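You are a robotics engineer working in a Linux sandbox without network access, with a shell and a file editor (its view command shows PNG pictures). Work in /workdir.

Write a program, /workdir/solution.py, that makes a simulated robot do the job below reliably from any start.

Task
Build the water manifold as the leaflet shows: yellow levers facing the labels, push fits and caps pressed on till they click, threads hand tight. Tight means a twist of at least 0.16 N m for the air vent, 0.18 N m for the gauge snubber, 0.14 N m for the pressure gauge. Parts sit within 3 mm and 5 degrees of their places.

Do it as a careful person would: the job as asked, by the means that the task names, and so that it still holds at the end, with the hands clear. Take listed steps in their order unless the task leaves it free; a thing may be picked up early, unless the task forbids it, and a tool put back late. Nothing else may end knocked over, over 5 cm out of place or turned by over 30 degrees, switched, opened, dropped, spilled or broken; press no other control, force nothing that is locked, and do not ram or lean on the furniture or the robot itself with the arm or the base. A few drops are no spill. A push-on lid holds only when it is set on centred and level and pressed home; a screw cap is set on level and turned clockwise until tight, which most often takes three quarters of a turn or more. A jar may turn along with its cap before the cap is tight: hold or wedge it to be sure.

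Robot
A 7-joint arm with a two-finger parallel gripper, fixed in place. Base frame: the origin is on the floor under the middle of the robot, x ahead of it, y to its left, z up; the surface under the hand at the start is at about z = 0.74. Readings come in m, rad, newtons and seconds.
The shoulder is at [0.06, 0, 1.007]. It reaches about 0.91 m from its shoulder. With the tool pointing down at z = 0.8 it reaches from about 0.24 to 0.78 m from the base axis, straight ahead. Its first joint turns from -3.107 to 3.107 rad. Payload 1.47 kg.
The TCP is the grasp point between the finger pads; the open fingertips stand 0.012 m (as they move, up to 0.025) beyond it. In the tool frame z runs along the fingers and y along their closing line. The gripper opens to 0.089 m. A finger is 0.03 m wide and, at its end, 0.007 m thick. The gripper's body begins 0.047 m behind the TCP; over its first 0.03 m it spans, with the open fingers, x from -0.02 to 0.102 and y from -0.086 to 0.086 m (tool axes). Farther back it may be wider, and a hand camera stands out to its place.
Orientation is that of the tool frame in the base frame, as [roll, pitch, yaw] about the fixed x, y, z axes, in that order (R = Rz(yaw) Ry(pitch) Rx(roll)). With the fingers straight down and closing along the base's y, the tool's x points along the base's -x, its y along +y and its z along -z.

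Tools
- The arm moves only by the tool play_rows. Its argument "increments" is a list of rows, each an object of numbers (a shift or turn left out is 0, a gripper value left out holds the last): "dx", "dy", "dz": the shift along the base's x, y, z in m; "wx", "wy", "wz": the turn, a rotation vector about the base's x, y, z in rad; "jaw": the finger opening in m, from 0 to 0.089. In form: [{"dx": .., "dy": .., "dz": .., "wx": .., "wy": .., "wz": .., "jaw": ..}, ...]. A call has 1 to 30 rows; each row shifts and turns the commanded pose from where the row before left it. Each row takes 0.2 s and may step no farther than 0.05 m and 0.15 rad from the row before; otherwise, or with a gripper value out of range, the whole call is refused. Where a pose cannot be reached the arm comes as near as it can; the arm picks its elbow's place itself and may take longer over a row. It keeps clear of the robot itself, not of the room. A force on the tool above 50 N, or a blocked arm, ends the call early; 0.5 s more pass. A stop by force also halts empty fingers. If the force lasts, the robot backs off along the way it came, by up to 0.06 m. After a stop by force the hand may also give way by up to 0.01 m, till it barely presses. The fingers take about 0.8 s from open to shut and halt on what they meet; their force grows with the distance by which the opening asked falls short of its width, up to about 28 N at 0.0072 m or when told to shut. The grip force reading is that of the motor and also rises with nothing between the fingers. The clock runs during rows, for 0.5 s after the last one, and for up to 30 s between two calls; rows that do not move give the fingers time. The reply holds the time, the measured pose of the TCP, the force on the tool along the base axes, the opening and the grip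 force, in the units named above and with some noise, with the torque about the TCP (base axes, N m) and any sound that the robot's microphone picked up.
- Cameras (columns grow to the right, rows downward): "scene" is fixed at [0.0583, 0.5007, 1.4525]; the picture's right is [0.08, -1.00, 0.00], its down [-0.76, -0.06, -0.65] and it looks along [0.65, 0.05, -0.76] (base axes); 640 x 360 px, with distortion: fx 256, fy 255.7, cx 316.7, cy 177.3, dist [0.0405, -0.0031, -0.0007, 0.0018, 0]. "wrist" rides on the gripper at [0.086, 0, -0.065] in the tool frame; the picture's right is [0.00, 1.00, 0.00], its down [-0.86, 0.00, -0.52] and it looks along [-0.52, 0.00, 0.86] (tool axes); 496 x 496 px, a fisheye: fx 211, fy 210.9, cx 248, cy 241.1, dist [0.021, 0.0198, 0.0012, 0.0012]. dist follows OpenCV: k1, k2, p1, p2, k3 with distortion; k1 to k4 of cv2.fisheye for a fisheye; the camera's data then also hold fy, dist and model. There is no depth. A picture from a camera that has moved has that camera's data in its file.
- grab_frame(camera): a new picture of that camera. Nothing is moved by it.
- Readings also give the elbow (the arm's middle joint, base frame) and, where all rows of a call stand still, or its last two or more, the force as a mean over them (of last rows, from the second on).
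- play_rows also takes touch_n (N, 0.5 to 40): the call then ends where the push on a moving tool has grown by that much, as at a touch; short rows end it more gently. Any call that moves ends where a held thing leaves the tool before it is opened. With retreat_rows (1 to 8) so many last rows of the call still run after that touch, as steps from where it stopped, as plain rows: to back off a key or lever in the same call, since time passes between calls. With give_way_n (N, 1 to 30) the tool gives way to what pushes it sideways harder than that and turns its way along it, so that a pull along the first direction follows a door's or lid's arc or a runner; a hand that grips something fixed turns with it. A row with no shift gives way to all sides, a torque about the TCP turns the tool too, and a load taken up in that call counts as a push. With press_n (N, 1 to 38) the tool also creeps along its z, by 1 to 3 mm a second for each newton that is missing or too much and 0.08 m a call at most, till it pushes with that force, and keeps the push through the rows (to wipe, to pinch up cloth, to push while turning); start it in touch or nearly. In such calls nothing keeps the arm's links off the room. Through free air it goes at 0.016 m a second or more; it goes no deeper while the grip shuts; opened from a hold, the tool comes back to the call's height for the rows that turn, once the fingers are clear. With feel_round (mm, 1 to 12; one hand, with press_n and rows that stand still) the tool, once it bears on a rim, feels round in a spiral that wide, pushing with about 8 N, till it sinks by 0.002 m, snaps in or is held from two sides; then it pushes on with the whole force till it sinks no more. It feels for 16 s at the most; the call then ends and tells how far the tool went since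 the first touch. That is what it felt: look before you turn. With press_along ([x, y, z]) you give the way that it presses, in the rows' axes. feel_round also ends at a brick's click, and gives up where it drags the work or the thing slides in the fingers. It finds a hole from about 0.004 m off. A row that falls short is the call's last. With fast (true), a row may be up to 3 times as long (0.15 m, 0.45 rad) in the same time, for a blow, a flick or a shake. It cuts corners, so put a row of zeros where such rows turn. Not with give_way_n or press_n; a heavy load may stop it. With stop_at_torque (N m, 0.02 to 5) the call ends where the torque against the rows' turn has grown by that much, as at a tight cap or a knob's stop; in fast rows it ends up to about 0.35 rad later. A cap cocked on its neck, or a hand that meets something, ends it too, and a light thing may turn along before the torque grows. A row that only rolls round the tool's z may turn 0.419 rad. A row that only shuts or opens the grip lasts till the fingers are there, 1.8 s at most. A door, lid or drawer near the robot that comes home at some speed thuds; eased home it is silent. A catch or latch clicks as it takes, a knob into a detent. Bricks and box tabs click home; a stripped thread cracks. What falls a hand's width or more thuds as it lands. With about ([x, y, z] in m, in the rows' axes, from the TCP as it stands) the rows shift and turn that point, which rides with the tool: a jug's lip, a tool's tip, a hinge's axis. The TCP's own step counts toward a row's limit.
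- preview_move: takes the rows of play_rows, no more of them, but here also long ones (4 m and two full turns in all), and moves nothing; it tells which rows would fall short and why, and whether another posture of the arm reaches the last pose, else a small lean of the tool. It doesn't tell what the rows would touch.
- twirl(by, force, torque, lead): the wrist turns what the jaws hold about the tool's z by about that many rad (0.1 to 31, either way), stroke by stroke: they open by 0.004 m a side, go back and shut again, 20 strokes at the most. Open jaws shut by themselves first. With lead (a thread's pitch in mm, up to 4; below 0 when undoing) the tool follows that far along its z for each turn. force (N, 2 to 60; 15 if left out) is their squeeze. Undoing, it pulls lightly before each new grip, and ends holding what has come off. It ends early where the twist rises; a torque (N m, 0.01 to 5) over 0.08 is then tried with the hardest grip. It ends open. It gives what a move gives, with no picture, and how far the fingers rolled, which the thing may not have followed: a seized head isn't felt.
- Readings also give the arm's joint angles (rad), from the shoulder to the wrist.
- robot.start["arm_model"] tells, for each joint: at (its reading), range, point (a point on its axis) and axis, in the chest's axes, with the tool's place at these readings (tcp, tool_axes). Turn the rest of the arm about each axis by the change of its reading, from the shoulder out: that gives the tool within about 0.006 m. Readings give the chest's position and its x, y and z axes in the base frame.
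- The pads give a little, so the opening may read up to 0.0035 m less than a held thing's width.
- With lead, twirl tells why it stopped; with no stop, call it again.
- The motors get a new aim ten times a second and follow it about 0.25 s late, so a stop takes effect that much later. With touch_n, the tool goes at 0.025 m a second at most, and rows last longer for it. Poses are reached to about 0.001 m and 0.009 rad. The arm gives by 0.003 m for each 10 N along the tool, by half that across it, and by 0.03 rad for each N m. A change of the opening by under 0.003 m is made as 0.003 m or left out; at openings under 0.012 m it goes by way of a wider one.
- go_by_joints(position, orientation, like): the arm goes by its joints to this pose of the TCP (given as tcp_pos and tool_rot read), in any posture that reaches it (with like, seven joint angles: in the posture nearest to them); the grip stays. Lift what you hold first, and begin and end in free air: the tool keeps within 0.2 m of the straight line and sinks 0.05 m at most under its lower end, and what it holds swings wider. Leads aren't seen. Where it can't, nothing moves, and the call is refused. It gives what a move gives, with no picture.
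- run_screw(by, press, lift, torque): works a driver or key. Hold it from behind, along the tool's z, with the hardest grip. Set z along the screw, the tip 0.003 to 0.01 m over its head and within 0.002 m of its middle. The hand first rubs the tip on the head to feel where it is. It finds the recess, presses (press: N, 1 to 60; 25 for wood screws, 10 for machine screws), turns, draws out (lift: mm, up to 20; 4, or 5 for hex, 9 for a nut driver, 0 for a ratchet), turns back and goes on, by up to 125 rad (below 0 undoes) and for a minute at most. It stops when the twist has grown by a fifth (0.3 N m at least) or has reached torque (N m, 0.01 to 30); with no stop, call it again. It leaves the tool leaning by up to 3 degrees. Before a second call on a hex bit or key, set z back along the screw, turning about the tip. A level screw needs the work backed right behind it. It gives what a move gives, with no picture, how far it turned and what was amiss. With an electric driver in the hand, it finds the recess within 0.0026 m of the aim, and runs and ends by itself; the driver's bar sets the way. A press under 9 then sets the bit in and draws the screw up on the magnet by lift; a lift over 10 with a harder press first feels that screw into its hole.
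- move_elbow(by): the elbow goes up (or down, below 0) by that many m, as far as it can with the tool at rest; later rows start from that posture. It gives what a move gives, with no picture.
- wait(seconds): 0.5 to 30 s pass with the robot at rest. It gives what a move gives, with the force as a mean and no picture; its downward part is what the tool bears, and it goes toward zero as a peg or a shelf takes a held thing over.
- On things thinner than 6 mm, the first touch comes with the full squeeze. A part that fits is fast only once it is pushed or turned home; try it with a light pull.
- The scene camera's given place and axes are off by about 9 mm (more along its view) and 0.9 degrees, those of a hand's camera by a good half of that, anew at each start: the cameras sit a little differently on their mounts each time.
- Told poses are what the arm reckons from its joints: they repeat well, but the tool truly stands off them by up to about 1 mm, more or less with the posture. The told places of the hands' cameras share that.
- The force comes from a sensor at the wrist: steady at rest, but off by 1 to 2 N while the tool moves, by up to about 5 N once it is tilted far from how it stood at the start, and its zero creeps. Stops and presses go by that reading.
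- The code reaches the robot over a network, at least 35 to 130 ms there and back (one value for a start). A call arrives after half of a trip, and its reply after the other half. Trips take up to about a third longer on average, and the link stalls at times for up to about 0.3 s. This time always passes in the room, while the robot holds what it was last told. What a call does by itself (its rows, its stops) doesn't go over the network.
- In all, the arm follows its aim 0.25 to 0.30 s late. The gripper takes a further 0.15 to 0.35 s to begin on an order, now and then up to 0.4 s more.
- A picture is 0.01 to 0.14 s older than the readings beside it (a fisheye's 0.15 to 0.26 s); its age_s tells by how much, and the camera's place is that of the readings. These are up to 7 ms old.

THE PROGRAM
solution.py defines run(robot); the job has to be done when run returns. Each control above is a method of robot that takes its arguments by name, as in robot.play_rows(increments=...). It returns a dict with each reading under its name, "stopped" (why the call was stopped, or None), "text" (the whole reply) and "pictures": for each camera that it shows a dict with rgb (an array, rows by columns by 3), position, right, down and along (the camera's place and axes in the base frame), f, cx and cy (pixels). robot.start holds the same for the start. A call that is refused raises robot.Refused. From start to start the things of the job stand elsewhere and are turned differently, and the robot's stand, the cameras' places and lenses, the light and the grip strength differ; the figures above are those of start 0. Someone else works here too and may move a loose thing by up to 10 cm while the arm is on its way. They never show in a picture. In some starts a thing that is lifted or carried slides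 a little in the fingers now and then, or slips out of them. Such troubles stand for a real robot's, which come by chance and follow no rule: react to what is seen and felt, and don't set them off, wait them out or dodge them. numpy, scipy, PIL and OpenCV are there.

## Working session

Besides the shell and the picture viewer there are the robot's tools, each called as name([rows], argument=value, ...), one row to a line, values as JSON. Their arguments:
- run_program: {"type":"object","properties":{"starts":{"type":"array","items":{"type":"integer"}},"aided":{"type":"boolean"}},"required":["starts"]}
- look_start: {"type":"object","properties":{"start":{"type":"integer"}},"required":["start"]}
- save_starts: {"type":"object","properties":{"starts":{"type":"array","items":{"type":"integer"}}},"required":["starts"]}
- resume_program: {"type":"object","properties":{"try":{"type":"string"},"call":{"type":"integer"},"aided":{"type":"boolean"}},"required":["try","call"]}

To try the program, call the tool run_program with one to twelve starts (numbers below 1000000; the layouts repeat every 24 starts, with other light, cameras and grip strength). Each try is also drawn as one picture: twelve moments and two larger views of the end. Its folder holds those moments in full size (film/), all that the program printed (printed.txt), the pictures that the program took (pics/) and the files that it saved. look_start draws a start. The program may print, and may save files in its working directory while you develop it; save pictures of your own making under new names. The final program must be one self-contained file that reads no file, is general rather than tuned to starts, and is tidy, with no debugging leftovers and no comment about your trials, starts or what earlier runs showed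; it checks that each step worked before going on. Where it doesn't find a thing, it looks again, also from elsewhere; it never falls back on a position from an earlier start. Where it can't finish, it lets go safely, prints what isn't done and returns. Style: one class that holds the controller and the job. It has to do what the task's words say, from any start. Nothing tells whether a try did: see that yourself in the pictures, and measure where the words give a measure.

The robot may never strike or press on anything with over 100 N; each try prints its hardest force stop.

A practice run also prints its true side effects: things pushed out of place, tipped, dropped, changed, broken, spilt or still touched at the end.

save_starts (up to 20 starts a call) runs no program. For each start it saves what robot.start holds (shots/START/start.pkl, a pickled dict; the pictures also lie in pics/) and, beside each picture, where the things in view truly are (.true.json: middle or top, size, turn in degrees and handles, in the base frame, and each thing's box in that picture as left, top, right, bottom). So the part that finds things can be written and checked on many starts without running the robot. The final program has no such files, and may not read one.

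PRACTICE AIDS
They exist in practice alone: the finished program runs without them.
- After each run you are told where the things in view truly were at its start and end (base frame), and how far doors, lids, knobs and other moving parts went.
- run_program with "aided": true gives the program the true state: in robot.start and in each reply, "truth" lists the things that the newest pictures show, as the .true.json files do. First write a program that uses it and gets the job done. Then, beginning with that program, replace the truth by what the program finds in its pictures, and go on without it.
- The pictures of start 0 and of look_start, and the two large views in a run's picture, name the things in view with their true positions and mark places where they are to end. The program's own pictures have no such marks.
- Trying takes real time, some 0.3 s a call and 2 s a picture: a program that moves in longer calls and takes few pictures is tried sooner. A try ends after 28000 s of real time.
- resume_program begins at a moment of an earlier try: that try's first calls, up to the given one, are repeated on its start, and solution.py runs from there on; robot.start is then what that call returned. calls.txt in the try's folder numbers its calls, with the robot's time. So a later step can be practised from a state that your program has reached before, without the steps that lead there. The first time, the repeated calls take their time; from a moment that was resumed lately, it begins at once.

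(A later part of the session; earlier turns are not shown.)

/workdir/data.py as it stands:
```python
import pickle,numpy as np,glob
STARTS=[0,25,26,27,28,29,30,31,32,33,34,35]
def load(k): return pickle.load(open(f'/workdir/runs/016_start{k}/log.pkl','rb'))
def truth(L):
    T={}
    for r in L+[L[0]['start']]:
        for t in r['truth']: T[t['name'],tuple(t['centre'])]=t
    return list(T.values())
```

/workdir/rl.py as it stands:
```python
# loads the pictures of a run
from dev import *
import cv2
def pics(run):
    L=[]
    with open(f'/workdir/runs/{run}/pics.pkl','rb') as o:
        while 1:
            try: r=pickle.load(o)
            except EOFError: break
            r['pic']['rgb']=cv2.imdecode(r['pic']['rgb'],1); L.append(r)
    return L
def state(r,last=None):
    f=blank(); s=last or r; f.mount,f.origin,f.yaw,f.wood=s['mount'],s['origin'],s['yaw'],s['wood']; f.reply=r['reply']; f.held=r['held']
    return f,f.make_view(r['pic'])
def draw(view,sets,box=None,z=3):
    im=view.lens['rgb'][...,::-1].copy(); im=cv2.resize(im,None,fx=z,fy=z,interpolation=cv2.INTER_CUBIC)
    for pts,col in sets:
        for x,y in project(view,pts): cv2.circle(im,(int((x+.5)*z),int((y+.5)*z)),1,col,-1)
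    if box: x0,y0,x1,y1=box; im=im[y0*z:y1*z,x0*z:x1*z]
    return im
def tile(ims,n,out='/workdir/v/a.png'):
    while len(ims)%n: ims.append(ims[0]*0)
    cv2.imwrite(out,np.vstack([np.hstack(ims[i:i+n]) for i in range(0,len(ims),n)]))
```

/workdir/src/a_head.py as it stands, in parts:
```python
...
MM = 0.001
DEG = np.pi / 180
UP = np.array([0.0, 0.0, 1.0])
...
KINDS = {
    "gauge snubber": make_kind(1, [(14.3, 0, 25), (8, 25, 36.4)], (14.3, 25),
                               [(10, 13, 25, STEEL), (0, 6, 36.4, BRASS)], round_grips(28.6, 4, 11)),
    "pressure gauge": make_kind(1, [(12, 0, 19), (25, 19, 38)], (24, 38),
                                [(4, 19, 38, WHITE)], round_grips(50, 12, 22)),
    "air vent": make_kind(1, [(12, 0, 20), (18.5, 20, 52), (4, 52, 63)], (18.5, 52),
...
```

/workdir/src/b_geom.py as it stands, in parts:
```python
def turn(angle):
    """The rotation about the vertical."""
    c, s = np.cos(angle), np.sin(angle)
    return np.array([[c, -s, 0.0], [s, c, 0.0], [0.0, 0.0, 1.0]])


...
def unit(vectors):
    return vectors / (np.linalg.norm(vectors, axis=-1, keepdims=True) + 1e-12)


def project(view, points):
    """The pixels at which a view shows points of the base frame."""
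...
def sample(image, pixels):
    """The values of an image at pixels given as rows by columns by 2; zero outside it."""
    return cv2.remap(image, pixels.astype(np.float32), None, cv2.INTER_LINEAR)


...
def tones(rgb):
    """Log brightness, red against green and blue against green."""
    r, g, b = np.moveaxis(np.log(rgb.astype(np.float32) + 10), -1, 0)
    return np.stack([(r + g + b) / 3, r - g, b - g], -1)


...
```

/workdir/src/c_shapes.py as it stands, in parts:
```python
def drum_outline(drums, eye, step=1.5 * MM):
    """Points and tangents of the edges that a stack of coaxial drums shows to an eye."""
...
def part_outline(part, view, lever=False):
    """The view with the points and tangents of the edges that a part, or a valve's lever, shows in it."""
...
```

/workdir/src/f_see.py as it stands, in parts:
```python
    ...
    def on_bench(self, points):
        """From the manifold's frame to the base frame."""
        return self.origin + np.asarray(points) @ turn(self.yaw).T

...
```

View /workdir/start0/pics/000_scene.png

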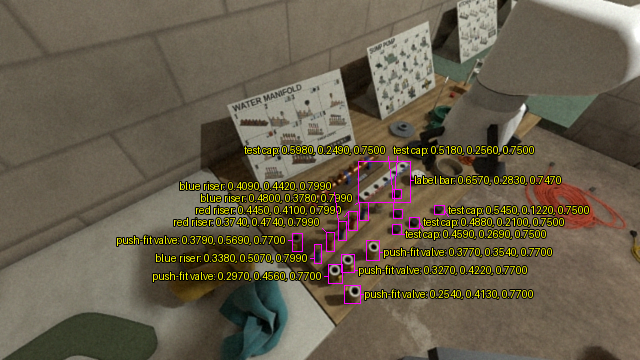

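```bash
cd /workdir && ls runs; ls runs/*020*; cat tv.py; cat dev.py; cat t24.py
```

```text
002_start1
003_start0
004_start0
005_start0
006_start0
007_start0
008_start0
009_start0
010_start0
011_start0
012_start0
013_start0
014_start0
015_start0
015_start25
015_start26
015_start27
015_start28
015_start29
015_start30
015_start31
015_start32
015_start33
015_start34
015_start35
016_start0
016_start25
016_start26
016_start27
016_start28
016_start29
016_start30
016_start31
016_start32
016_start33
016_start34
016_start35
017_start0
018_start0
018_start25
018_start27
018_start29
019_start0
019_start25
019_start26
019_start27
019_start29
020_start0
020_start25
020_start26
020_start27
020_start29
runs/020_start0:
calls.txt
film
film.png
pics
pics.pkl
printed.txt
solution.py
trace.txt

runs/020_start25:
calls.txt
film
film.png
pics
pics.pkl
printed.txt
solution.py
trace.txt

runs/020_start26:
calls.txt
film
film.png
pics
pics.pkl
printed.txt
solution.py
trace.txt

runs/020_start27:
calls.txt
film
film.png
pics
pics.pkl
printed.txt
solution.py
trace.txt

runs/020_start29:
calls.txt
film
film.png
pics
pics.pkl
printed.txt
solution.py
trace.txt
# trace view: python3 tv.py run from to   (call numbers); without numbers only the headline lines
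import sys,re
L=open(f'/workdir/runs/{sys.argv[1]}/trace.txt').read().split('\n')
for l in L:
    if not l.strip() or not l.split()[0].isdigit(): 
        if l.strip() and "tb" in sys.argv: print(l[:200])
        continue
    n=int(l.split()[0])
    if re.match(r'\d+ \d+    ',l) and 'stock' not in sys.argv: continue
    if len(sys.argv)>3 and sys.argv[2].isdigit():
        if not int(sys.argv[2])<=n<=int(sys.argv[3]): continue
    elif l.startswith('    ') or len(l.split())==3: continue
    l=re.sub(r"stopped in row (\d+): the force on the tool changed.*?['\"](?=[],])",r"TOUCH\1",l)
    l=re.sub(r"stopped in row (\d+): the torque.*?['\"](?=[],])",r"TORQ\1",l)
    l=l.replace("{'stop_at_torque': ",'{sat ').replace("'touch_n': ",'tn ').replace(", 'press_along': [0, 0, -1]",'')
    print(re.sub(r'\s+',' ',l).replace('[ ','[')[:300])
import glob,time,sys,pickle
exec(compile(''.join(open(f).read() for f in sorted(glob.glob('/workdir/src/*.py'))),'job','exec'))
from data import *
np.set_printoptions(suppress=True,linewidth=200,precision=3)
def blank():
    f=object.__new__(Fitter); f.mount=np.zeros(6); f.origin=np.array([0,0,.74]); f.shoulder=np.array([.06,0,1.007]); return f
def ready(k):
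    L=load(k); f=blank(); f.mount,f.origin,f.yaw=pickle.load(open(f'/workdir/cal/{k}.pkl','rb'))
    return f,[f.make_view(r['pictures']['wrist']) for r in L],truth(L)
from rl import *
for run in sys.argv[1:]:
    L=pics(run); f,_=state(L[-1]); hist={}
    for r in L[16:]:
        for t in r['truth']:
            q=(t['centre']-f.origin)@turn(f.yaw)*1e3
            if 'valve' in t['name'] and abs(q[1])<8 and abs(q[0])<120 and q[2]<125:
                k=int(round((q[0]+103)/50)); y=round(wrap(t['yaw']*DEG-f.yaw)/DEG); h=hist.setdefault(k,[])
                if not h or h[-1][1]!=y or len(h)<2: h.append((r['n'],y))
    print(run,hist)
```

View /workdir/runs/020_start26/film.png

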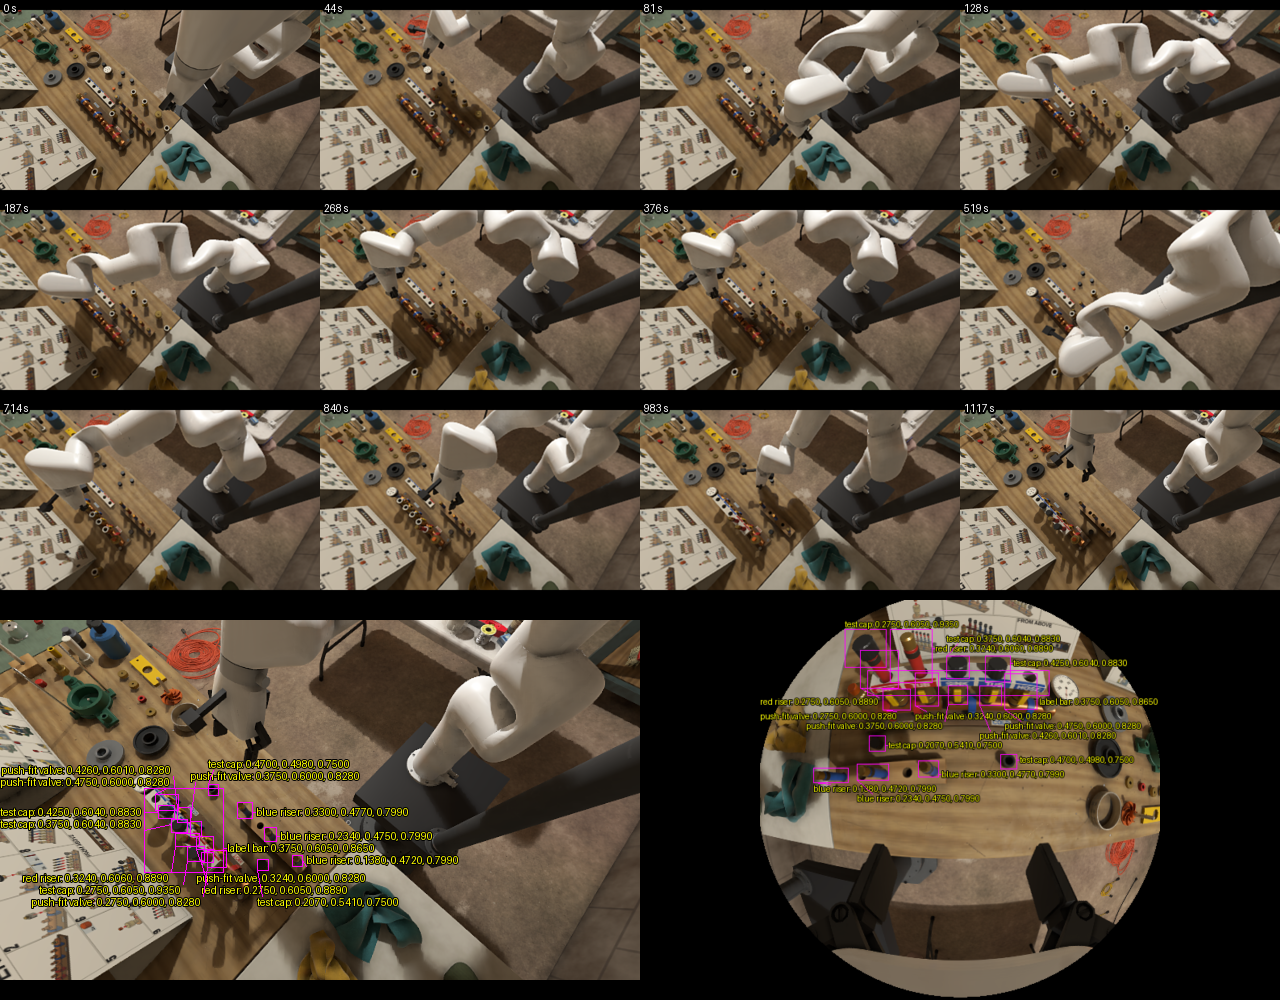

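```bash
cd /workdir && python3 tv.py 020_start26 | cut -c1-170 | head -120; cat runs/020_start26/printed.txt | head -30
```

```text
48 81 STOCK 20 origin [378.6 604.2 740. ] yaw 0.00 mount [-0.7 -6.8 10.9 -0.8 -1.6 -2.1]
48 81 MOVE fit gauge snubber [30.6 -138.2 0. ] yaw 0.0 tilt 0.0 > [165. 0. 58.] lean 25 h 4 ahead 0 flat 0 head -7 cost 2.2
51 109 LOCATE gauge snubber 0.19 [-0.3 0.3 0. ]
58 121 HOLD gauge snubber str 0 foot fw -0.1 up -0.4 tilt -0.0 yaw 0.0
93 232 SCREWED 19.163730151243083
99 239 INSPECT ('gauge snubber [164.8 0. 57.3] yaw 0.0 tilt 0.0', 'rise -0.7', '0.27') clicked False
99 239 MOVE fit pressure gauge [204.5 -214.9 0. ] yaw 0.0 tilt 0.0 > [165. 0. 84.] lean 25 h 12 ahead 0 flat 0 head -52 cost 3.0
102 245 LOCATE pressure gauge 0.26 [1.4 -0.2 0. ]
110 258 HOLD pressure gauge str 0 foot fw 0.2 up -0.3 tilt 0.0 yaw 0.5
149 392 SCREWED 18.88273925140652
155 400 INSPECT ('pressure gauge [165.1 0. 82.4] yaw 0.0 tilt 0.0', 'rise -1.6', '0.31') clicked False
155 400 MOVE fit air vent [-215.2 -225.4 0. ] yaw 0.0 tilt 0.0 > [-165. 0. 59.] lean 25 h 25 ahead 0 flat 0 head -15 cost 0.0
158 408 LOCATE air vent 0.13 [0.3 -0.7 0. ]
167 425 HOLD air vent str 0 foot fw -0.2 up 0.2 tilt 0.0 yaw -0.0
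188 516 SCREWED 18.865923651253123
194 524 INSPECT ('air vent [-165.1 0. 57.1] yaw 0.0 tilt 0.0', 'rise -1.9', '0.19') clicked False
194 524 MOVE fit vent cap [93.7 -161.2 0. ] yaw 0.0 tilt 0.0 > [-165. 0. 113.] lean 25 h 3 ahead 0 flat 0 head -22 cost 2.4
197 531 LOCATE vent cap 0.31 [0.1 0.2 0. ]
206 546 HOLD vent cap str 0 foot fw -0.1 up -0.1 tilt 0.0 yaw -0.0
218 560 INSPECT ('vent cap [-164.6 0. 111.7] yaw 0.0 tilt 0.0', 'rise -1.3', '0.41') clicked True
218 560 MOVE fit valve [-295.1 -202.5 0. ] yaw -50.4 tilt 0.0 > [-103. 0. 58.] lean 25 h 34 ahead 0 flat 0 head -50 cost 2.1
221 568 LOCATE valve 0.26 [0. 0.4 0. ]
229 580 TRUE push-fit valve off [-1.1 0.7 0.6] yaw 1.5 tilt 0
229 580 HOLD valve str 0 foot fw -0.1 up -0.8 tilt -0.1 yaw 3.6
246 599 INSPECT ('valve [-102.6 0. 56.9] yaw -1.7 tilt 0.0', 'rise -1.1', '0.36') clicked True
246 599 MOVE fit valve [-29.2 -220.7 0. ] yaw -170.4 tilt 0.0 > [-53. 0. 58.] lean 25 h 43 ahead 0 flat 0 head -170 cost 4.9
249 611 LOCATE valve 0.26 [-0.5 -0.8 0. ]
256 626 TRUE push-fit valve off [-1.5 0.9 -0.1] yaw -3.5 tilt 1
256 626 HOLD valve str 0 foot fw -0.2 up -0.1 tilt -0.0 yaw -2.4
273 644 INSPECT ('valve [-52.7 0. 56.1] yaw -3.2 tilt 0.0', 'rise -1.9', '0.35') clicked True
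273 644 MOVE fit valve [-114.7 -224.3 0. ] yaw -165.5 tilt 0.0 > [-3. 0. 58.] lean 25 h 43 ahead 0 flat 0 head -166 cost 5.0
276 655 LOCATE valve 0.29 [-0. -0.7 0. ]
283 669 TRUE push-fit valve off [-1.4 0.3 0.3] yaw -0.4 tilt 0
283 669 HOLD valve str 0 foot fw -0.1 up 0.1 tilt 0.0 yaw 1.5
301 688 INSPECT ('valve [-3. 0. 56.] yaw -0.9 tilt 0.0', 'rise -2.0', '0.36') clicked True
301 688 MOVE fit valve [-40.9 -61.3 0. ] yaw 39.5 tilt 0.0 > [47. 0. 58.] lean 12 h 43 ahead 0 flat 0 head 32 cost 7.5
306 701 LOCATE valve 0.28 [-0.2 -0.1 0. ]
313 714 TRUE push-fit valve off [0.9 -0.2 0.1] yaw -0.1 tilt 0
313 714 HOLD valve str 0 foot fw -0.4 up 0.0 tilt 0.0 yaw 0.9
332 735 INSPECT ('valve [47.3 0. 57.2] yaw 7.3 tilt 0.0', 'rise -0.8', '0.34') clicked True
332 735 MOVE aside valve [-192.1 154.5 0. ] yaw -121.7 tilt 0.0 > [-88. -224. 0.] lean 38 h 34 ahead 0 flat 1 head -32 cost 18.1
335 743 LOCATE valve 0.20 [-0.5 1.2 0. ]
342 757 TRUE push-fit valve off [-0.2 0.4 -0.3] yaw 0.0 tilt 0
342 757 HOLD valve str 0 foot fw 0.3 up 0.2 tilt -0.0 yaw 0.0
346 762 MOVE fit valve [-88. -224. 0.] yaw 0.1 tilt 0.0 > [97. 0. 58.] lean 25 h 34 ahead 0 flat 0 head 0 cost 3.5
350 770 LOCATE valve 0.25 [0.9 -0.2 0. ]
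359 787 TRUE push-fit valve off [-0. 0.7 0.3] yaw -0.2 tilt 0
359 787 HOLD valve str 0 foot fw -0.0 up -0.0 tilt -0.1 yaw 0.8
376 806 INSPECT ('valve [97.2 0. 56.7] yaw -1.3 tilt 0.0', 'rise -1.3', '0.34') clicked True
376 806 MOVE fit red riser [-95.7 -129.2 8. ] yaw 0.0 tilt 0.0 > [-103. 0. 98.] lean 25 h 50 ahead 0 flat 0 head -75 cost 0.5
379 812 LOCATE red riser 0.07 [-2.6 -0.3 0. ]
386 823 TRUE red riser off [1.8 0.4 0.2] yaw 1.6 tilt 0
386 823 HOLD red riser str 0 foot fw -0.2 up -0.4 tilt -0.0 yaw -0.0
400 841 INSPECT ('red riser [-101.5 0. 87.8] yaw 0.0 tilt 0.0', 'rise -10.2', '0.20') clicked True
400 841 MOVE fit red riser [-191.6 -131.4 8. ] yaw 0.0 tilt 0.0 > [-53. 0. 98.] lean 25 h 50 ahead 0 flat 0 head -75 cost 1.3
403 846 LOCATE red riser 0.06 [-2.9 -0.4 0. ]
410 858 TRUE red riser off [2.6 0.2 -0.4] yaw 1.6 tilt 1
410 858 HOLD red riser str 0 foot fw -0.2 up -0.5 tilt -0.1 yaw 0.1
423 881 INSPECT ('red riser [-54. 0. 85.2] yaw 0.0 tilt 0.0', 'rise -12.8', '0.19') clicked True
423 881 MOVE fit blue riser [-47.1 -128.2 8. ] yaw 0.0 tilt 0.0 > [-3. 0. 98.] lean 25 h 50 ahead 0 flat 0 head -30 cost 0.7
426 885 LOCATE blue riser 0.05 [-1.9 -1.8 0. ]
426 885 TROUBLE in pick the blue riser isn't where it was
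428 890 TROUBLE in fit the blue riser couldn't be fitted
428 890 MOVE fit blue riser [-49. -130. 8.] yaw 0.0 tilt 0.0 > [47. 0. 98.] lean 25 h 50 ahead 0 flat 0 head -30 cost 0.7
431 894 LOCATE blue riser 0.06 [0.2 0.2 0. ]
431 894 TROUBLE in pick the blue riser isn't where it was
433 899 TROUBLE in fit the blue riser couldn't be fitted
433 899 MOVE fit blue riser [-48.8 -129.9 8. ] yaw 0.0 tilt 0.0 > [97. 0. 98.] lean 25 h 50 ahead 0 flat 0 head -30 cost 0.6
436 903 LOCATE blue riser 0.06 [-0.2 -0.2 0. ]
436 903 TROUBLE in pick the blue riser isn't where it was
438 908 TROUBLE in fit the blue riser couldn't be fitted
438 908 MOVE fit label bar [137. -90.3 0. ] yaw -0.0 tilt 0.0 > [-3. 0. 118.] lean 0 h 3 ahead 0 flat 1 head -90 cost 5.3
441 913 LOCATE label bar 0.33 [0.1 0.2 0. ]
448 929 TRUE label bar off [-0.2 -0.1 -0.4] yaw 0.1 tilt 1
448 929 HOLD label bar str 0 foot fw -0.1 up -0.8 tilt -0.1 yaw -0.0
457 944 INSPECT ('label bar [-3. 0. 116.5] yaw 0.0 tilt 0.0', 'rise -1.5', '0.36') clicked False
479 970 INSPECT ('label bar [-2.9 0. 117.2] yaw 0.0 tilt 0.0', 'rise -0.8', '0.36') clicked False
479 970 MOVE fit test cap [89.8 -206.9 0. ] yaw 0.0 tilt 0.0 > [-103. 0. 187.] lean 25 h 4 ahead 0 flat 0 head -45 cost 0.1
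482 975 LOCATE test cap 0.18 [0.2 0. 0. ]
493 991 TRUE test cap off [-0.1 0. 0.4] yaw 98.4 tilt 0
493 991 HOLD test cap str 0 foot fw -0.2 up -0.1 tilt -0.0 yaw 0.0
504 1004 INSPECT ('test cap [-102.8 0. 181.8] yaw 0.0 tilt 0.0', 'rise -5.2', '0.33') clicked True
504 1004 MOVE fit test cap [133.6 -268. 0. ] yaw 0.0 tilt 0.0 > [-53. 0. 187.] lean 25 h 4 ahead 0 flat 0 head -52 cost 0.7
507 1010 LOCATE test cap 0.19 [0.2 -0.1 0. ]
512 1020 TROUBLE in enter the test cap isn't between the fingers
514 1026 TROUBLE in fit the test cap couldn't be fitted
514 1026 MOVE fit test cap [268.1 -226.5 0. ] yaw 0.0 tilt 0.0 > [-3. 0. 187.] lean 25 h 4 ahead 0 flat 0 head -60 cost 0.6
517 1032 LOCATE test cap 0.24 [0.2 0.2 0. ]
524 1045 TRUE test cap off [0.1 -0.4 -0.6] yaw -42.1 tilt 0
524 1045 HOLD test cap str 0 foot fw 0.0 up 0.2 tilt -0.0 yaw -0.0
534 1058 INSPECT None clicked False
534 1058 TROUBLE in install the test cap isn't on its seat
536 1063 TROUBLE in fit the test cap couldn't be fitted
536 1063 MOVE fit test cap [54.3 -272.3 0. ] yaw 0.0 tilt 0.0 > [47. 0. 187.] lean 25 h 4 ahead 0 flat 0 head -38 cost 0.6
539 1067 LOCATE test cap 0.17 [0.4 -0.1 0. ]
546 1080 TRUE test cap off [0. -0.1 0.3] yaw -179.5 tilt 0
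546 1080 HOLD test cap str 0 foot fw -0.2 up 0.0 tilt 0.0 yaw -0.0
555 1092 INSPECT None clicked False
555 1092 TROUBLE in install the test cap isn't on its seat
557 1096 TROUBLE in fit the test cap couldn't be fitted
557 1096 MOVE fit test cap [-170.8 -64.1 0. ] yaw 0.0 tilt 0.0 > [97. 0. 187.] lean 25 h 9 ahead 0 flat 0 head 30 cost 3.9
560 1101 LOCATE test cap 0.32 [-0.2 -0.4 0. ]
562 1106 TROUBLE in pick the hand met something on its way to the test cap
564 1111 TROUBLE in fit the test cap couldn't be fitted
Trying again: the blue riser isn't where it was.
Trying again: the blue riser isn't where it was.
Trying again: the blue riser isn't where it was.
Trying again: the test cap isn't between the fingers.
Trying again: the test cap isn't on its seat.
Trying again: the test cap isn't on its seat.
Trying again: the hand met something on its way to the test cap.
The manifold is built.
real 1047 s
```

```bash
cd /workdir && cat > t25.py <<'E'
from rl import *
L=pics('020_start26'); by={r['n']:r for r in L}
ims=[]
for n in (379,400,426,457,504,386):
    r=by[n]; f,v=state(r,L[-1])
    sets=[]; c=None; best=1e9
    for t in r['truth']:
        if 'riser' in t['name']:
            p=Record(name='red riser',pos=np.array(t['centre'])-.051*UP,rot=np.eye(3))
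            px=project(v,np.array(t['centre'])+.02*UP); d=abs(px[0]-248)+.3*abs(px[1]-230)
            if d<best: best=d;c=px;pp=p;tt=t
    print(n,tt)
    x,y=int(c[0]),int(c[1])
    ims.append(np.vstack([draw(v,s,(x-45,max(0,y-70),x+45,max(0,y-70)+130),3) for s in ([],[(part_outline(pp,v)[1],(0,255,0))])]))
tile(ims,6)
E
python3 t25.py
```

```text
379 {'name': 'blue riser', 'centre': [0.33, 0.477, 0.799], 'size': [0.018, 0.018, 0.102], 'yaw': 1.0, 'tilt': 0, 'foot_top_z': [0.748, 0.85]}
400 {'name': 'red riser', 'centre': [0.276, 0.607, 0.889], 'size': [0.018, 0.018, 0.102], 'yaw': 54.0, 'tilt': 2, 'foot_top_z': [0.838, 0.941]}
426 {'name': 'blue riser', 'centre': [0.33, 0.477, 0.799], 'size': [0.018, 0.018, 0.102], 'yaw': 1.0, 'tilt': 0, 'foot_top_z': [0.748, 0.85]}
457 {'name': 'blue riser', 'centre': [0.33, 0.477, 0.799], 'size': [0.018, 0.018, 0.102], 'yaw': 1.0, 'tilt': 0, 'foot_top_z': [0.748, 0.85]}
504 {'name': 'red riser', 'centre': [0.275, 0.605, 0.889], 'size': [0.018, 0.018, 0.102], 'yaw': 54.0, 'tilt': 0, 'foot_top_z': [0.838, 0.94]}
386 {'name': 'red riser', 'centre': [0.276, 0.606, 0.921], 'size': [0.018, 0.018, 0.102], 'yaw': 54.0, 'tilt': 0, 'foot_top_z': [0.87, 0.972]}
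```

View /workdir/v/a.png

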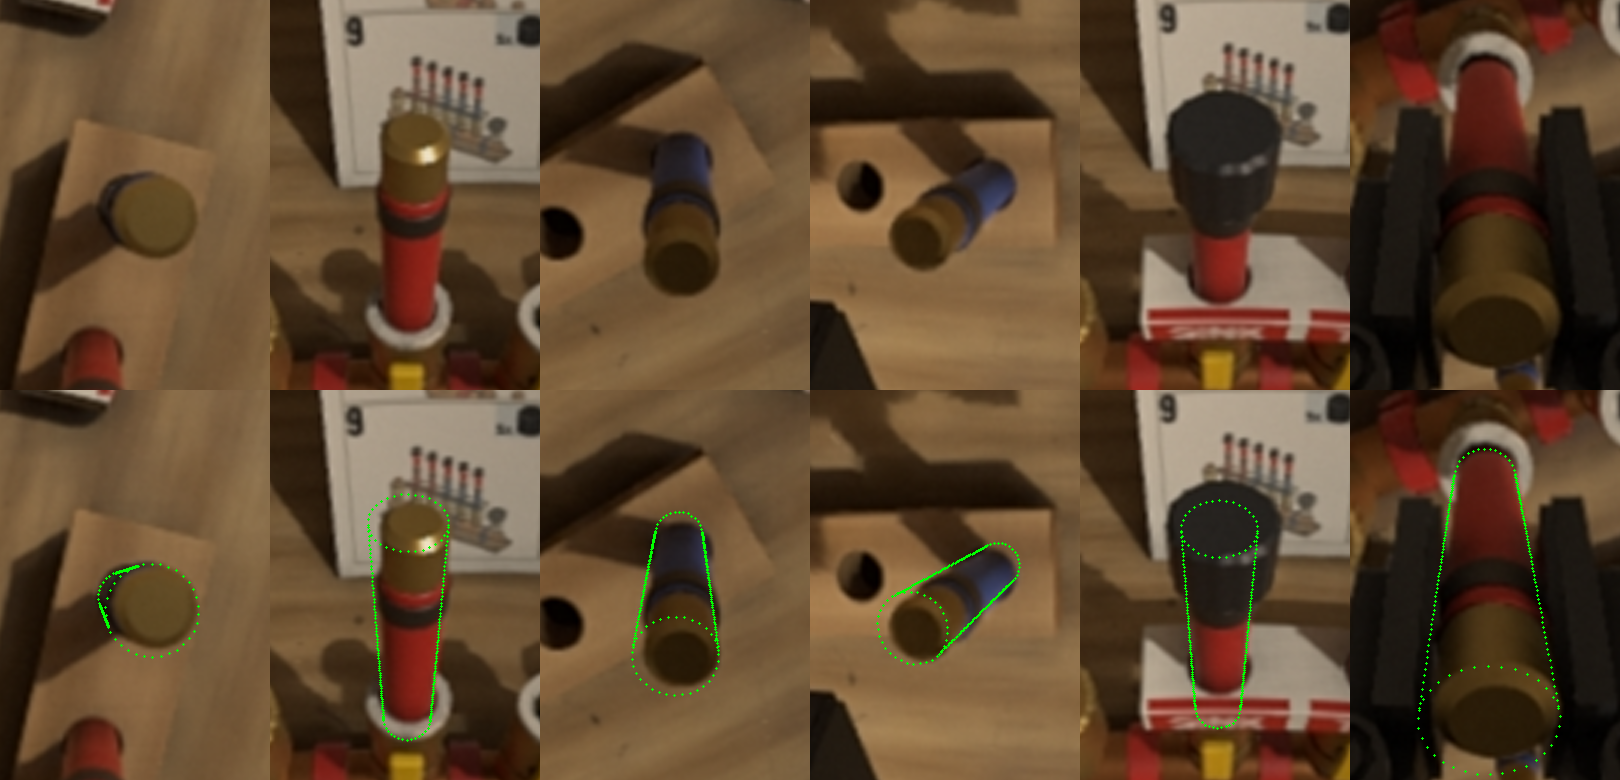

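```bash
cd /workdir && cat > t26.py <<'E'
# fit a drum profile to close views, using truth places
from rl import *
name=sys.argv[1]; key=name.split()[-1]
obs=[]
for run in ('020_start26','020_start0','020_start25','020_start27','020_start29'):
    L=pics(run)
    for r in L[1:]:
        f,v=state(r,L[-1]); v.tones=None; v.lens={k:x for k,x in v.lens.items() if k!='rgb'}; used=False
        for t in r['truth']:
            if key in t['name'] and t['tilt']==0:
                pos=np.array(t['centre']); pos[2]=t['foot_top_z'][0]
                d=np.linalg.norm(v.eye-pos-KINDS[name].height*UP)
                if d<.14 and pos[2]<.76 and sample(v.mask,project(v,pos+KINDS[name].height*UP)[None,None])[0,0]>.99 and len(obs)<70: obs.append((v,pos))
print(len(obs))
def strength(v,pts,tan):
    px=project(v,pts); t=unit(project(v,pts+1e-5*tan)-px); x,y=t.T
    T=sample(v.edges,px[None])[0]; s=np.sqrt(np.maximum(T[:,0]*y*y-T[:,1]*x*y+T[:,2]*x*x,0)); s2=np.sqrt(np.maximum(T[:,0]*x*x+T[:,1]*x*y+T[:,2]*y*y,0))
    return (s/(s+.15)-s2/(s2+.15))
H=KINDS[name].height/MM
# silhouette radius against height
rs=np.arange(4,15.1,.25); zs=np.arange(max(0,H-70),H+4,1.)
M=np.zeros((len(zs),len(rs))); N=M.copy(); K=M.copy()
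for v,pos in obs:
    e=v.eye-pos; a=np.arctan2(e[1],e[0]); R,Z=np.meshgrid(rs*MM,zs*MM); R,Z=R.ravel(),Z.ravel()
    if np.hypot(*e[:2])<.04: continue
    for side in (-1,1):
        an=a+side*np.arccos(R/np.hypot(*e[:2]))
        M+=strength(v,pos+np.c_[R*np.cos(an),R*np.sin(an),Z],np.tile(UP,(len(R),1))).reshape(M.shape)
    for an in a+np.linspace(-1.2,1.2,9):
        N+=strength(v,pos+np.c_[R*np.cos(an),R*np.sin(an),Z],np.tile([-np.sin(an),np.cos(an),0],(len(R),1))).reshape(M.shape)
        an+=np.pi
        K+=strength(v,pos+np.c_[R*np.cos(an),R*np.sin(an),Z],np.tile([-np.sin(an),np.cos(an),0],(len(R),1))).reshape(M.shape)
import matplotlib; matplotlib.use('Agg'); import matplotlib.pyplot as P
fig,ax=P.subplots(1,4,figsize=(13,8))
for A,x,t in zip((M,N,K,N+K),ax,('side','near','far','both')): x.imshow(A,origin='lower',extent=[rs[0]-.125,rs[-1]+.125,zs[0]-.5,zs[-1]+.5],aspect='auto'); x.set_title(t); x.grid(alpha=.3)
P.tight_layout(); P.savefig('v/a.png',dpi=80)
E
python3 t26.py "red riser"
```

```text
70Traceback (most recent call last):
  File "/workdir/t26.py", line 33, in <module>
    import matplotlib; matplotlib.use('Agg'); import matplotlib.pyplot as P
    ^^^^^^^^^^^^^^^^^
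ModuleNotFoundError: No module named 'matplotlib'
```

View /workdir/v/a.png

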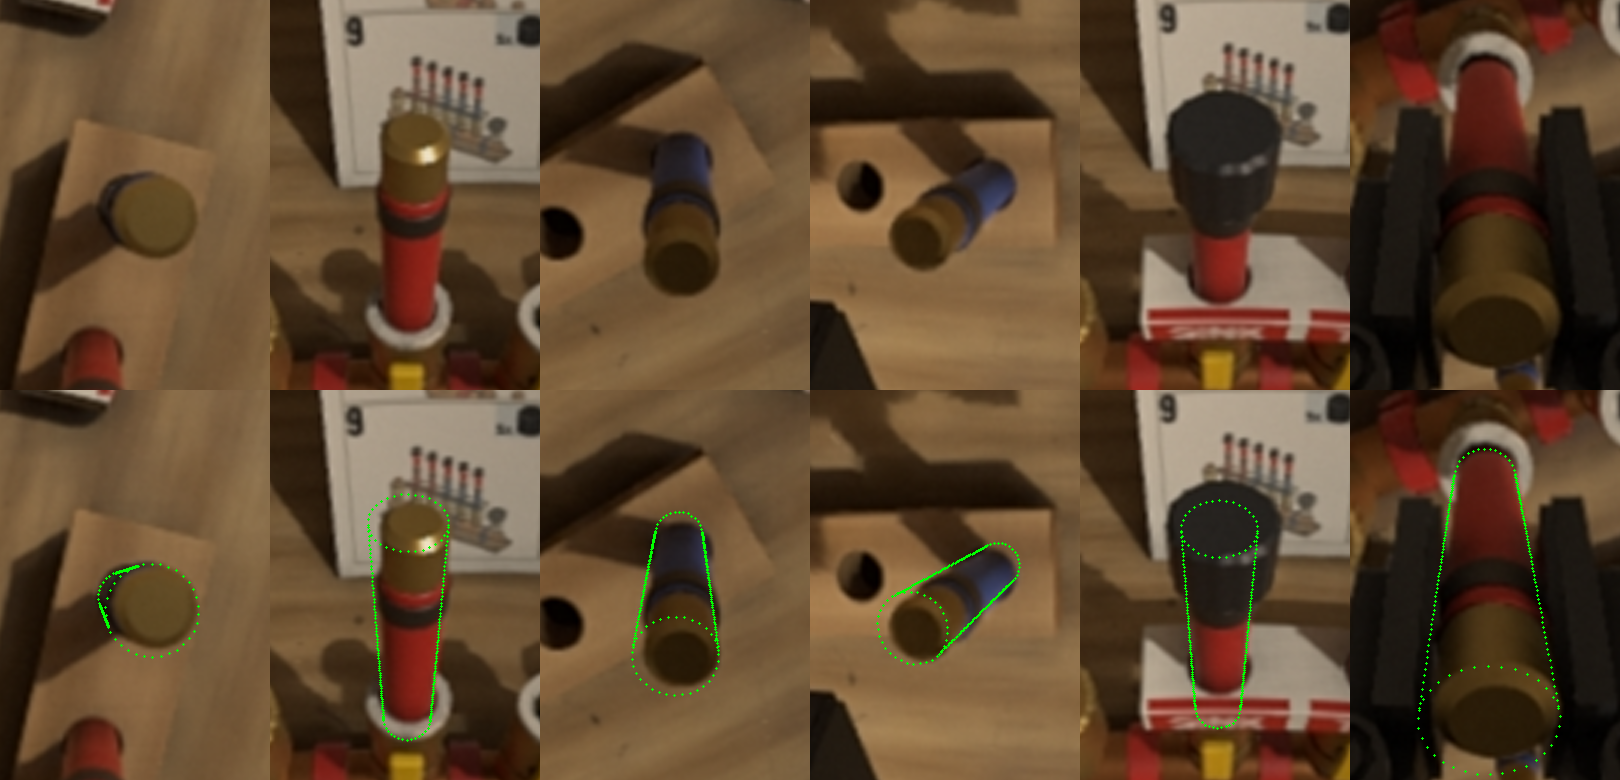

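```bash
cd /workdir && cat > t26.py <<'E'
# edge strength over (radius, height) round the parts, using the survey's places
from rl import *
import re
obs={}
for run in ('020_start26','020_start0','020_start25','020_start27','020_start29'):
    L=pics(run); f,_=state(L[-1]); parts=[]
    for l in open(f'runs/{run}/trace.txt'):
        m=re.match(r'\d+ \d+    ([a-z ]+) \[(.*)\]',l)
        if m: parts.append((m[1],f.on_bench(MM*np.array(m[2].split(),float))))
    for r in L[1:16]:
        f,v=state(r,L[-1]); v.tones=None; v.lens={k:x for k,x in v.lens.items() if k!='rgb'}
        for name,pos in parts:
            top=pos+KINDS[name].height*UP
            if np.linalg.norm(v.eye-top)<.27 and sample(v.mask,project(v,top)[None,None])[0,0]>.99: obs.setdefault(name.replace('blue','red'),[]).append((v,pos))
def strength(v,pts,tan):
    px=project(v,pts); t=unit(project(v,pts+1e-5*tan)-px); x,y=t.T
    T=sample(v.edges,px[None])[0]; s=np.sqrt(np.maximum(T[:,0]*y*y-T[:,1]*x*y+T[:,2]*x*x,0)); s2=np.sqrt(np.maximum(T[:,0]*x*x+T[:,1]*x*y+T[:,2]*y*y,0))
    return (s/(s+.15)-s2/(s2+.15))
ims=[]
for name in ('red riser','test cap','vent cap','valve','gauge snubber','pressure gauge','air vent'):
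    H=KINDS[name].height/MM
    rs=np.arange(0,28,.25); zs=np.arange(max(-3,H-66),max(-3,H-66)+72,.25)
    M=np.zeros((len(zs),len(rs))); N=M.copy()
    for v,pos in obs[name][:120]:
        e=v.eye-pos; a=np.arctan2(e[1],e[0]); R,Z=np.meshgrid(rs*MM,zs*MM); R,Z=R.ravel(),Z.ravel()
        if np.hypot(*e[:2])>.08:
          for side in (-1,1):
            an=a+side*np.arccos(R/np.hypot(*e[:2]))
            M+=strength(v,pos+np.c_[R*np.cos(an),R*np.sin(an),Z],np.tile(UP,(len(R),1))).reshape(M.shape)
        for an in a+np.linspace(-1,1,5):
            N+=strength(v,pos+np.c_[R*np.cos(an),R*np.sin(an),Z],np.tile([-np.sin(an),np.cos(an),0],(len(R),1))).reshape(M.shape)
    col=[]
    for A in (M,N):
        im=cv2.applyColorMap(np.uint8(255*np.clip(A/A.max(),0,1))[::-1],cv2.COLORMAP_INFERNO); im=cv2.resize(im,None,fx=2,fy=2)
        for r,lo,hi in KINDS[name].drums/MM: cv2.rectangle(im,(-1,int((zs[-1]-hi)*8)),(int(r*8),int((zs[-1]-lo)*8)),(0,255,0),1)
        for z in range(0,110,10): cv2.putText(im,'-%d'%z,(190,int((zs[-1]-z)*8)+4),0,.4,(255,255,255))
        col.append(im)
    ims.append(np.vstack(col)); print(name,len(obs[name]))
tile(ims,7)
E
python3 t26.py
```

```text
red riser 118
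test cap 73
vent cap 10
valve 89
gauge snubber 19
pressure gauge 16
air vent 18
```

View /workdir/v/a.png

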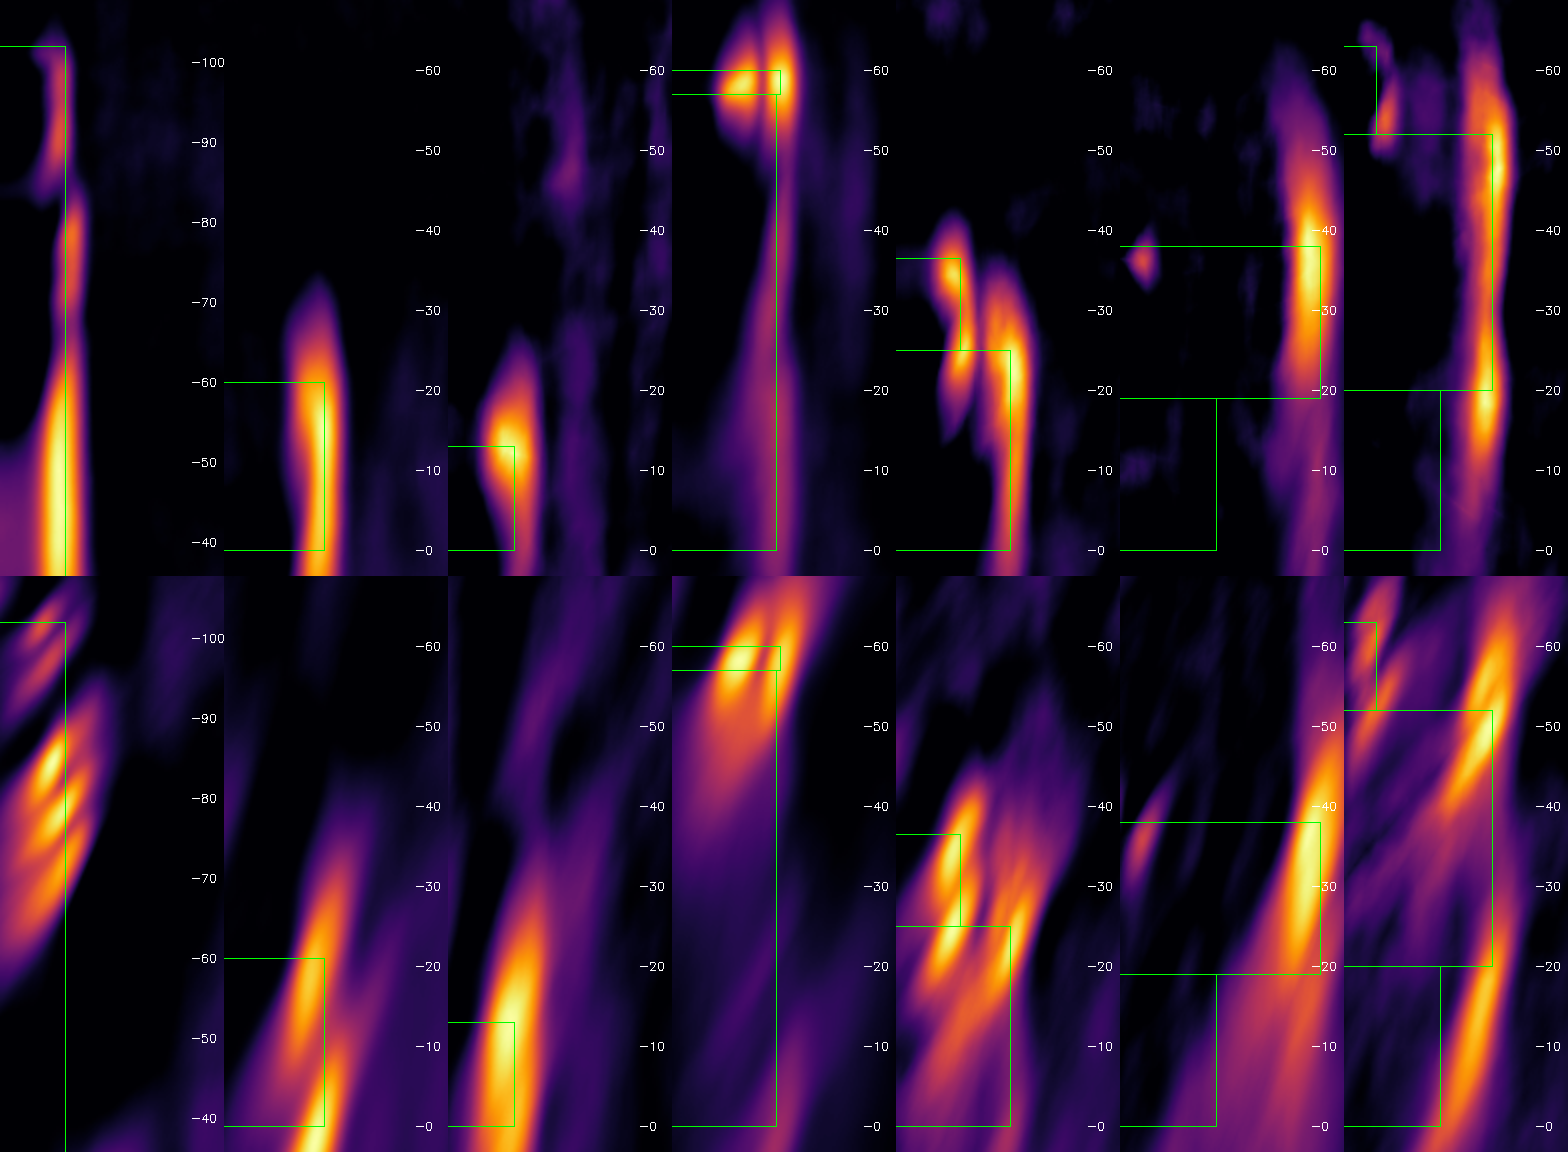

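```bash
cd /workdir && cat > obs.py <<'E'
# gathers views of parts: survey, hover, inspect
from rl import *
import re
def gather(runs):
    obs=[]
    for run in runs:
        L=pics(run); by={r['n']:r for r in L}; f,_=state(L[-1]); parts=[]; T=open(f'runs/{run}/trace.txt').read().split('\n'); cache={}
        def V(n):
            if n not in cache:
                v=state(by[n],L[-1])[1]; v.tones=v.tones.astype(np.float32); v.lens={k:x for k,x in v.lens.items() if k!='rgb'}; cache[n]=v
            return cache[n]
        def P(name,xyz,yaw): return Record(name=name,pos=f.on_bench(MM*np.array(xyz.split(),float)),rot=turn(f.yaw+float(yaw)*DEG))
        first=True
        for l in T:
            if m:=re.match(r'(\d+) \d+    ([a-z ]+) \[(.*)\] yaw (\S+)',l):
                p=P(m[2],m[3],m[4]); top=p.pos+KINDS[p.name].height*UP
                for r in L[1:16]:
                    v=V(r['n'])
                    if np.linalg.norm(v.eye-top)<.25 and sample(v.mask,project(v,top)[None,None])[0,0]>.99: obs.append(Record(run=run,kind='far',n=r['n'],view=v,part=p,f=f))
            if m:=re.match(r'(\d+) \d+ MOVE \w+ ([a-z ]+) \[(.*?)\] yaw (\S+).*> \[(.*?)\]',l): p=P(m[2],m[3],m[4]); goal=P(m[2],m[5],0)
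            if m:=re.match(r'(\d+) \d+ LOCATE',l): obs.append(Record(run=run,kind='hover',n=int(m[1]),view=V(int(m[1])),part=p,f=f))
            if m:=re.match(r'(\d+) \d+ INSPECT \(',l):
                if p.name=='test cap': goal.pos[2]=f.origin[2]+.1845
                obs.append(Record(run=run,kind='seat',n=int(m[1]),view=V(int(m[1])),part=goal,f=f))
    return obs
def strength(v,pts,tan):
    px=project(v,pts); t=unit(project(v,pts+1e-5*tan)-px); x,y=t.T; ok=sample(v.mask,px[None])[0]>.99
    T=sample(v.edges,px[None])[0]; s=np.sqrt(np.maximum(T[:,0]*y*y-T[:,1]*x*y+T[:,2]*x*x,0)); s2=np.sqrt(np.maximum(T[:,0]*x*x+T[:,1]*x*y+T[:,2]*y*y,0))
    return (s/(s+.15)-s2/(s2+.15))[ok]
R20=['020_start26','020_start0','020_start25','020_start27','020_start29']
E
cat > t27.py <<'E'
from obs import *
O=gather(R20)
models={
 'riser':(lambda p:[(p[0],0,p[1]),(p[2],p[1],p[3]),(p[0],p[3],p[4]),(p[5],p[4],p[6]),(p[7],p[6],102)],[7.7,72,8.8,80,84,7.2,100,5.3]),
 'test cap':(lambda p:[(p[0],0,p[1]),(p[2],p[1],p[3])],[12.3,19,11,21]),
 'vent cap':(lambda p:[(p[0],0,p[1])],[8.8,13]),
 'valve':(lambda p:[(p[0],0,p[1]),(p[2],p[1],p[3])],[13,57,13.5,60]),
 'gauge snubber':(lambda p:[(p[0],0,p[1]),(p[2],p[1],p[3])],[14.3,25,8,36.4]),
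 'pressure gauge':(lambda p:[(12,0,p[0]),(p[1],p[0],p[2])],[19,24.5,38]),
 'air vent':(lambda p:[(12,0,p[0]),(p[1],p[0],p[2]),(p[3],p[2],p[4])],[20,18.5,52,4,63])}
for key,(mk,p) in models.items():
    o=[x for x in O if key in x.part.name]; far=[x for x in o if x.kind=='far']; far=far[::max(1,len(far)//20)]
    near=[x for x in o if x.kind=='hover' or (x.kind=='seat' and key in('riser','test cap','valve'))]; near=near[::max(1,len(near)//25)]
    def score(p):
        d=MM*np.array(mk(p),float); tot=0
        for grp in (far,near):
            t=0
            for x in grp:
                pts,tan=drum_outline(d,x.view.eye-x.part.pos); s=strength(x.view,pts+x.part.pos,tan); t+=s.sum()/(len(s)+100)
            tot+=t/len(grp)/2
        return tot
    p=np.array(p,float); b=b0=score(p)
    for st in (1,.5,.25):
        for rep in range(2):
            for i in range(len(p)):
                for sg in (1,-1):
                    q=p.copy(); q[i]+=sg*st; s=score(q)
                    if s>b: b,p=s,q; break
    print(key,len(far),len(near),'%.3f %.3f'%(b0,b),[tuple(map(float,x)) for x in mk(p)])
E
python3 t27.py
```

```text
riser 23 24 0.181 0.191 [(8.7, 0.0, 73.0), (8.8, 73.0, 79.0), (8.7, 79.0, 85.5), (7.45, 85.5, 100.0), (5.55, 100.0, 102.0)]
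test cap 23 21 0.188 0.210 [(12.05, 0.0, 19.0), (12.0, 19.0, 18.5)]
vent cap 7 5 0.170 0.171 [(8.55, 0.0, 13.0)]
valve 25 48 0.213 0.274 [(13.5, 0.0, 58.75), (13.75, 58.75, 58.5)]
gauge snubber 14 5 0.166 0.168 [(14.55, 0.0, 23.75), (7.75, 23.75, 35.15)]
pressure gauge 14 5 0.212 0.221 [(12.0, 0.0, 18.5), (23.25, 18.5, 35.75)]
air vent 15 5 0.151 0.155 [(12.0, 0.0, 18.0), (18.5, 18.0, 52.0), (4.75, 52.0, 62.5)]
```

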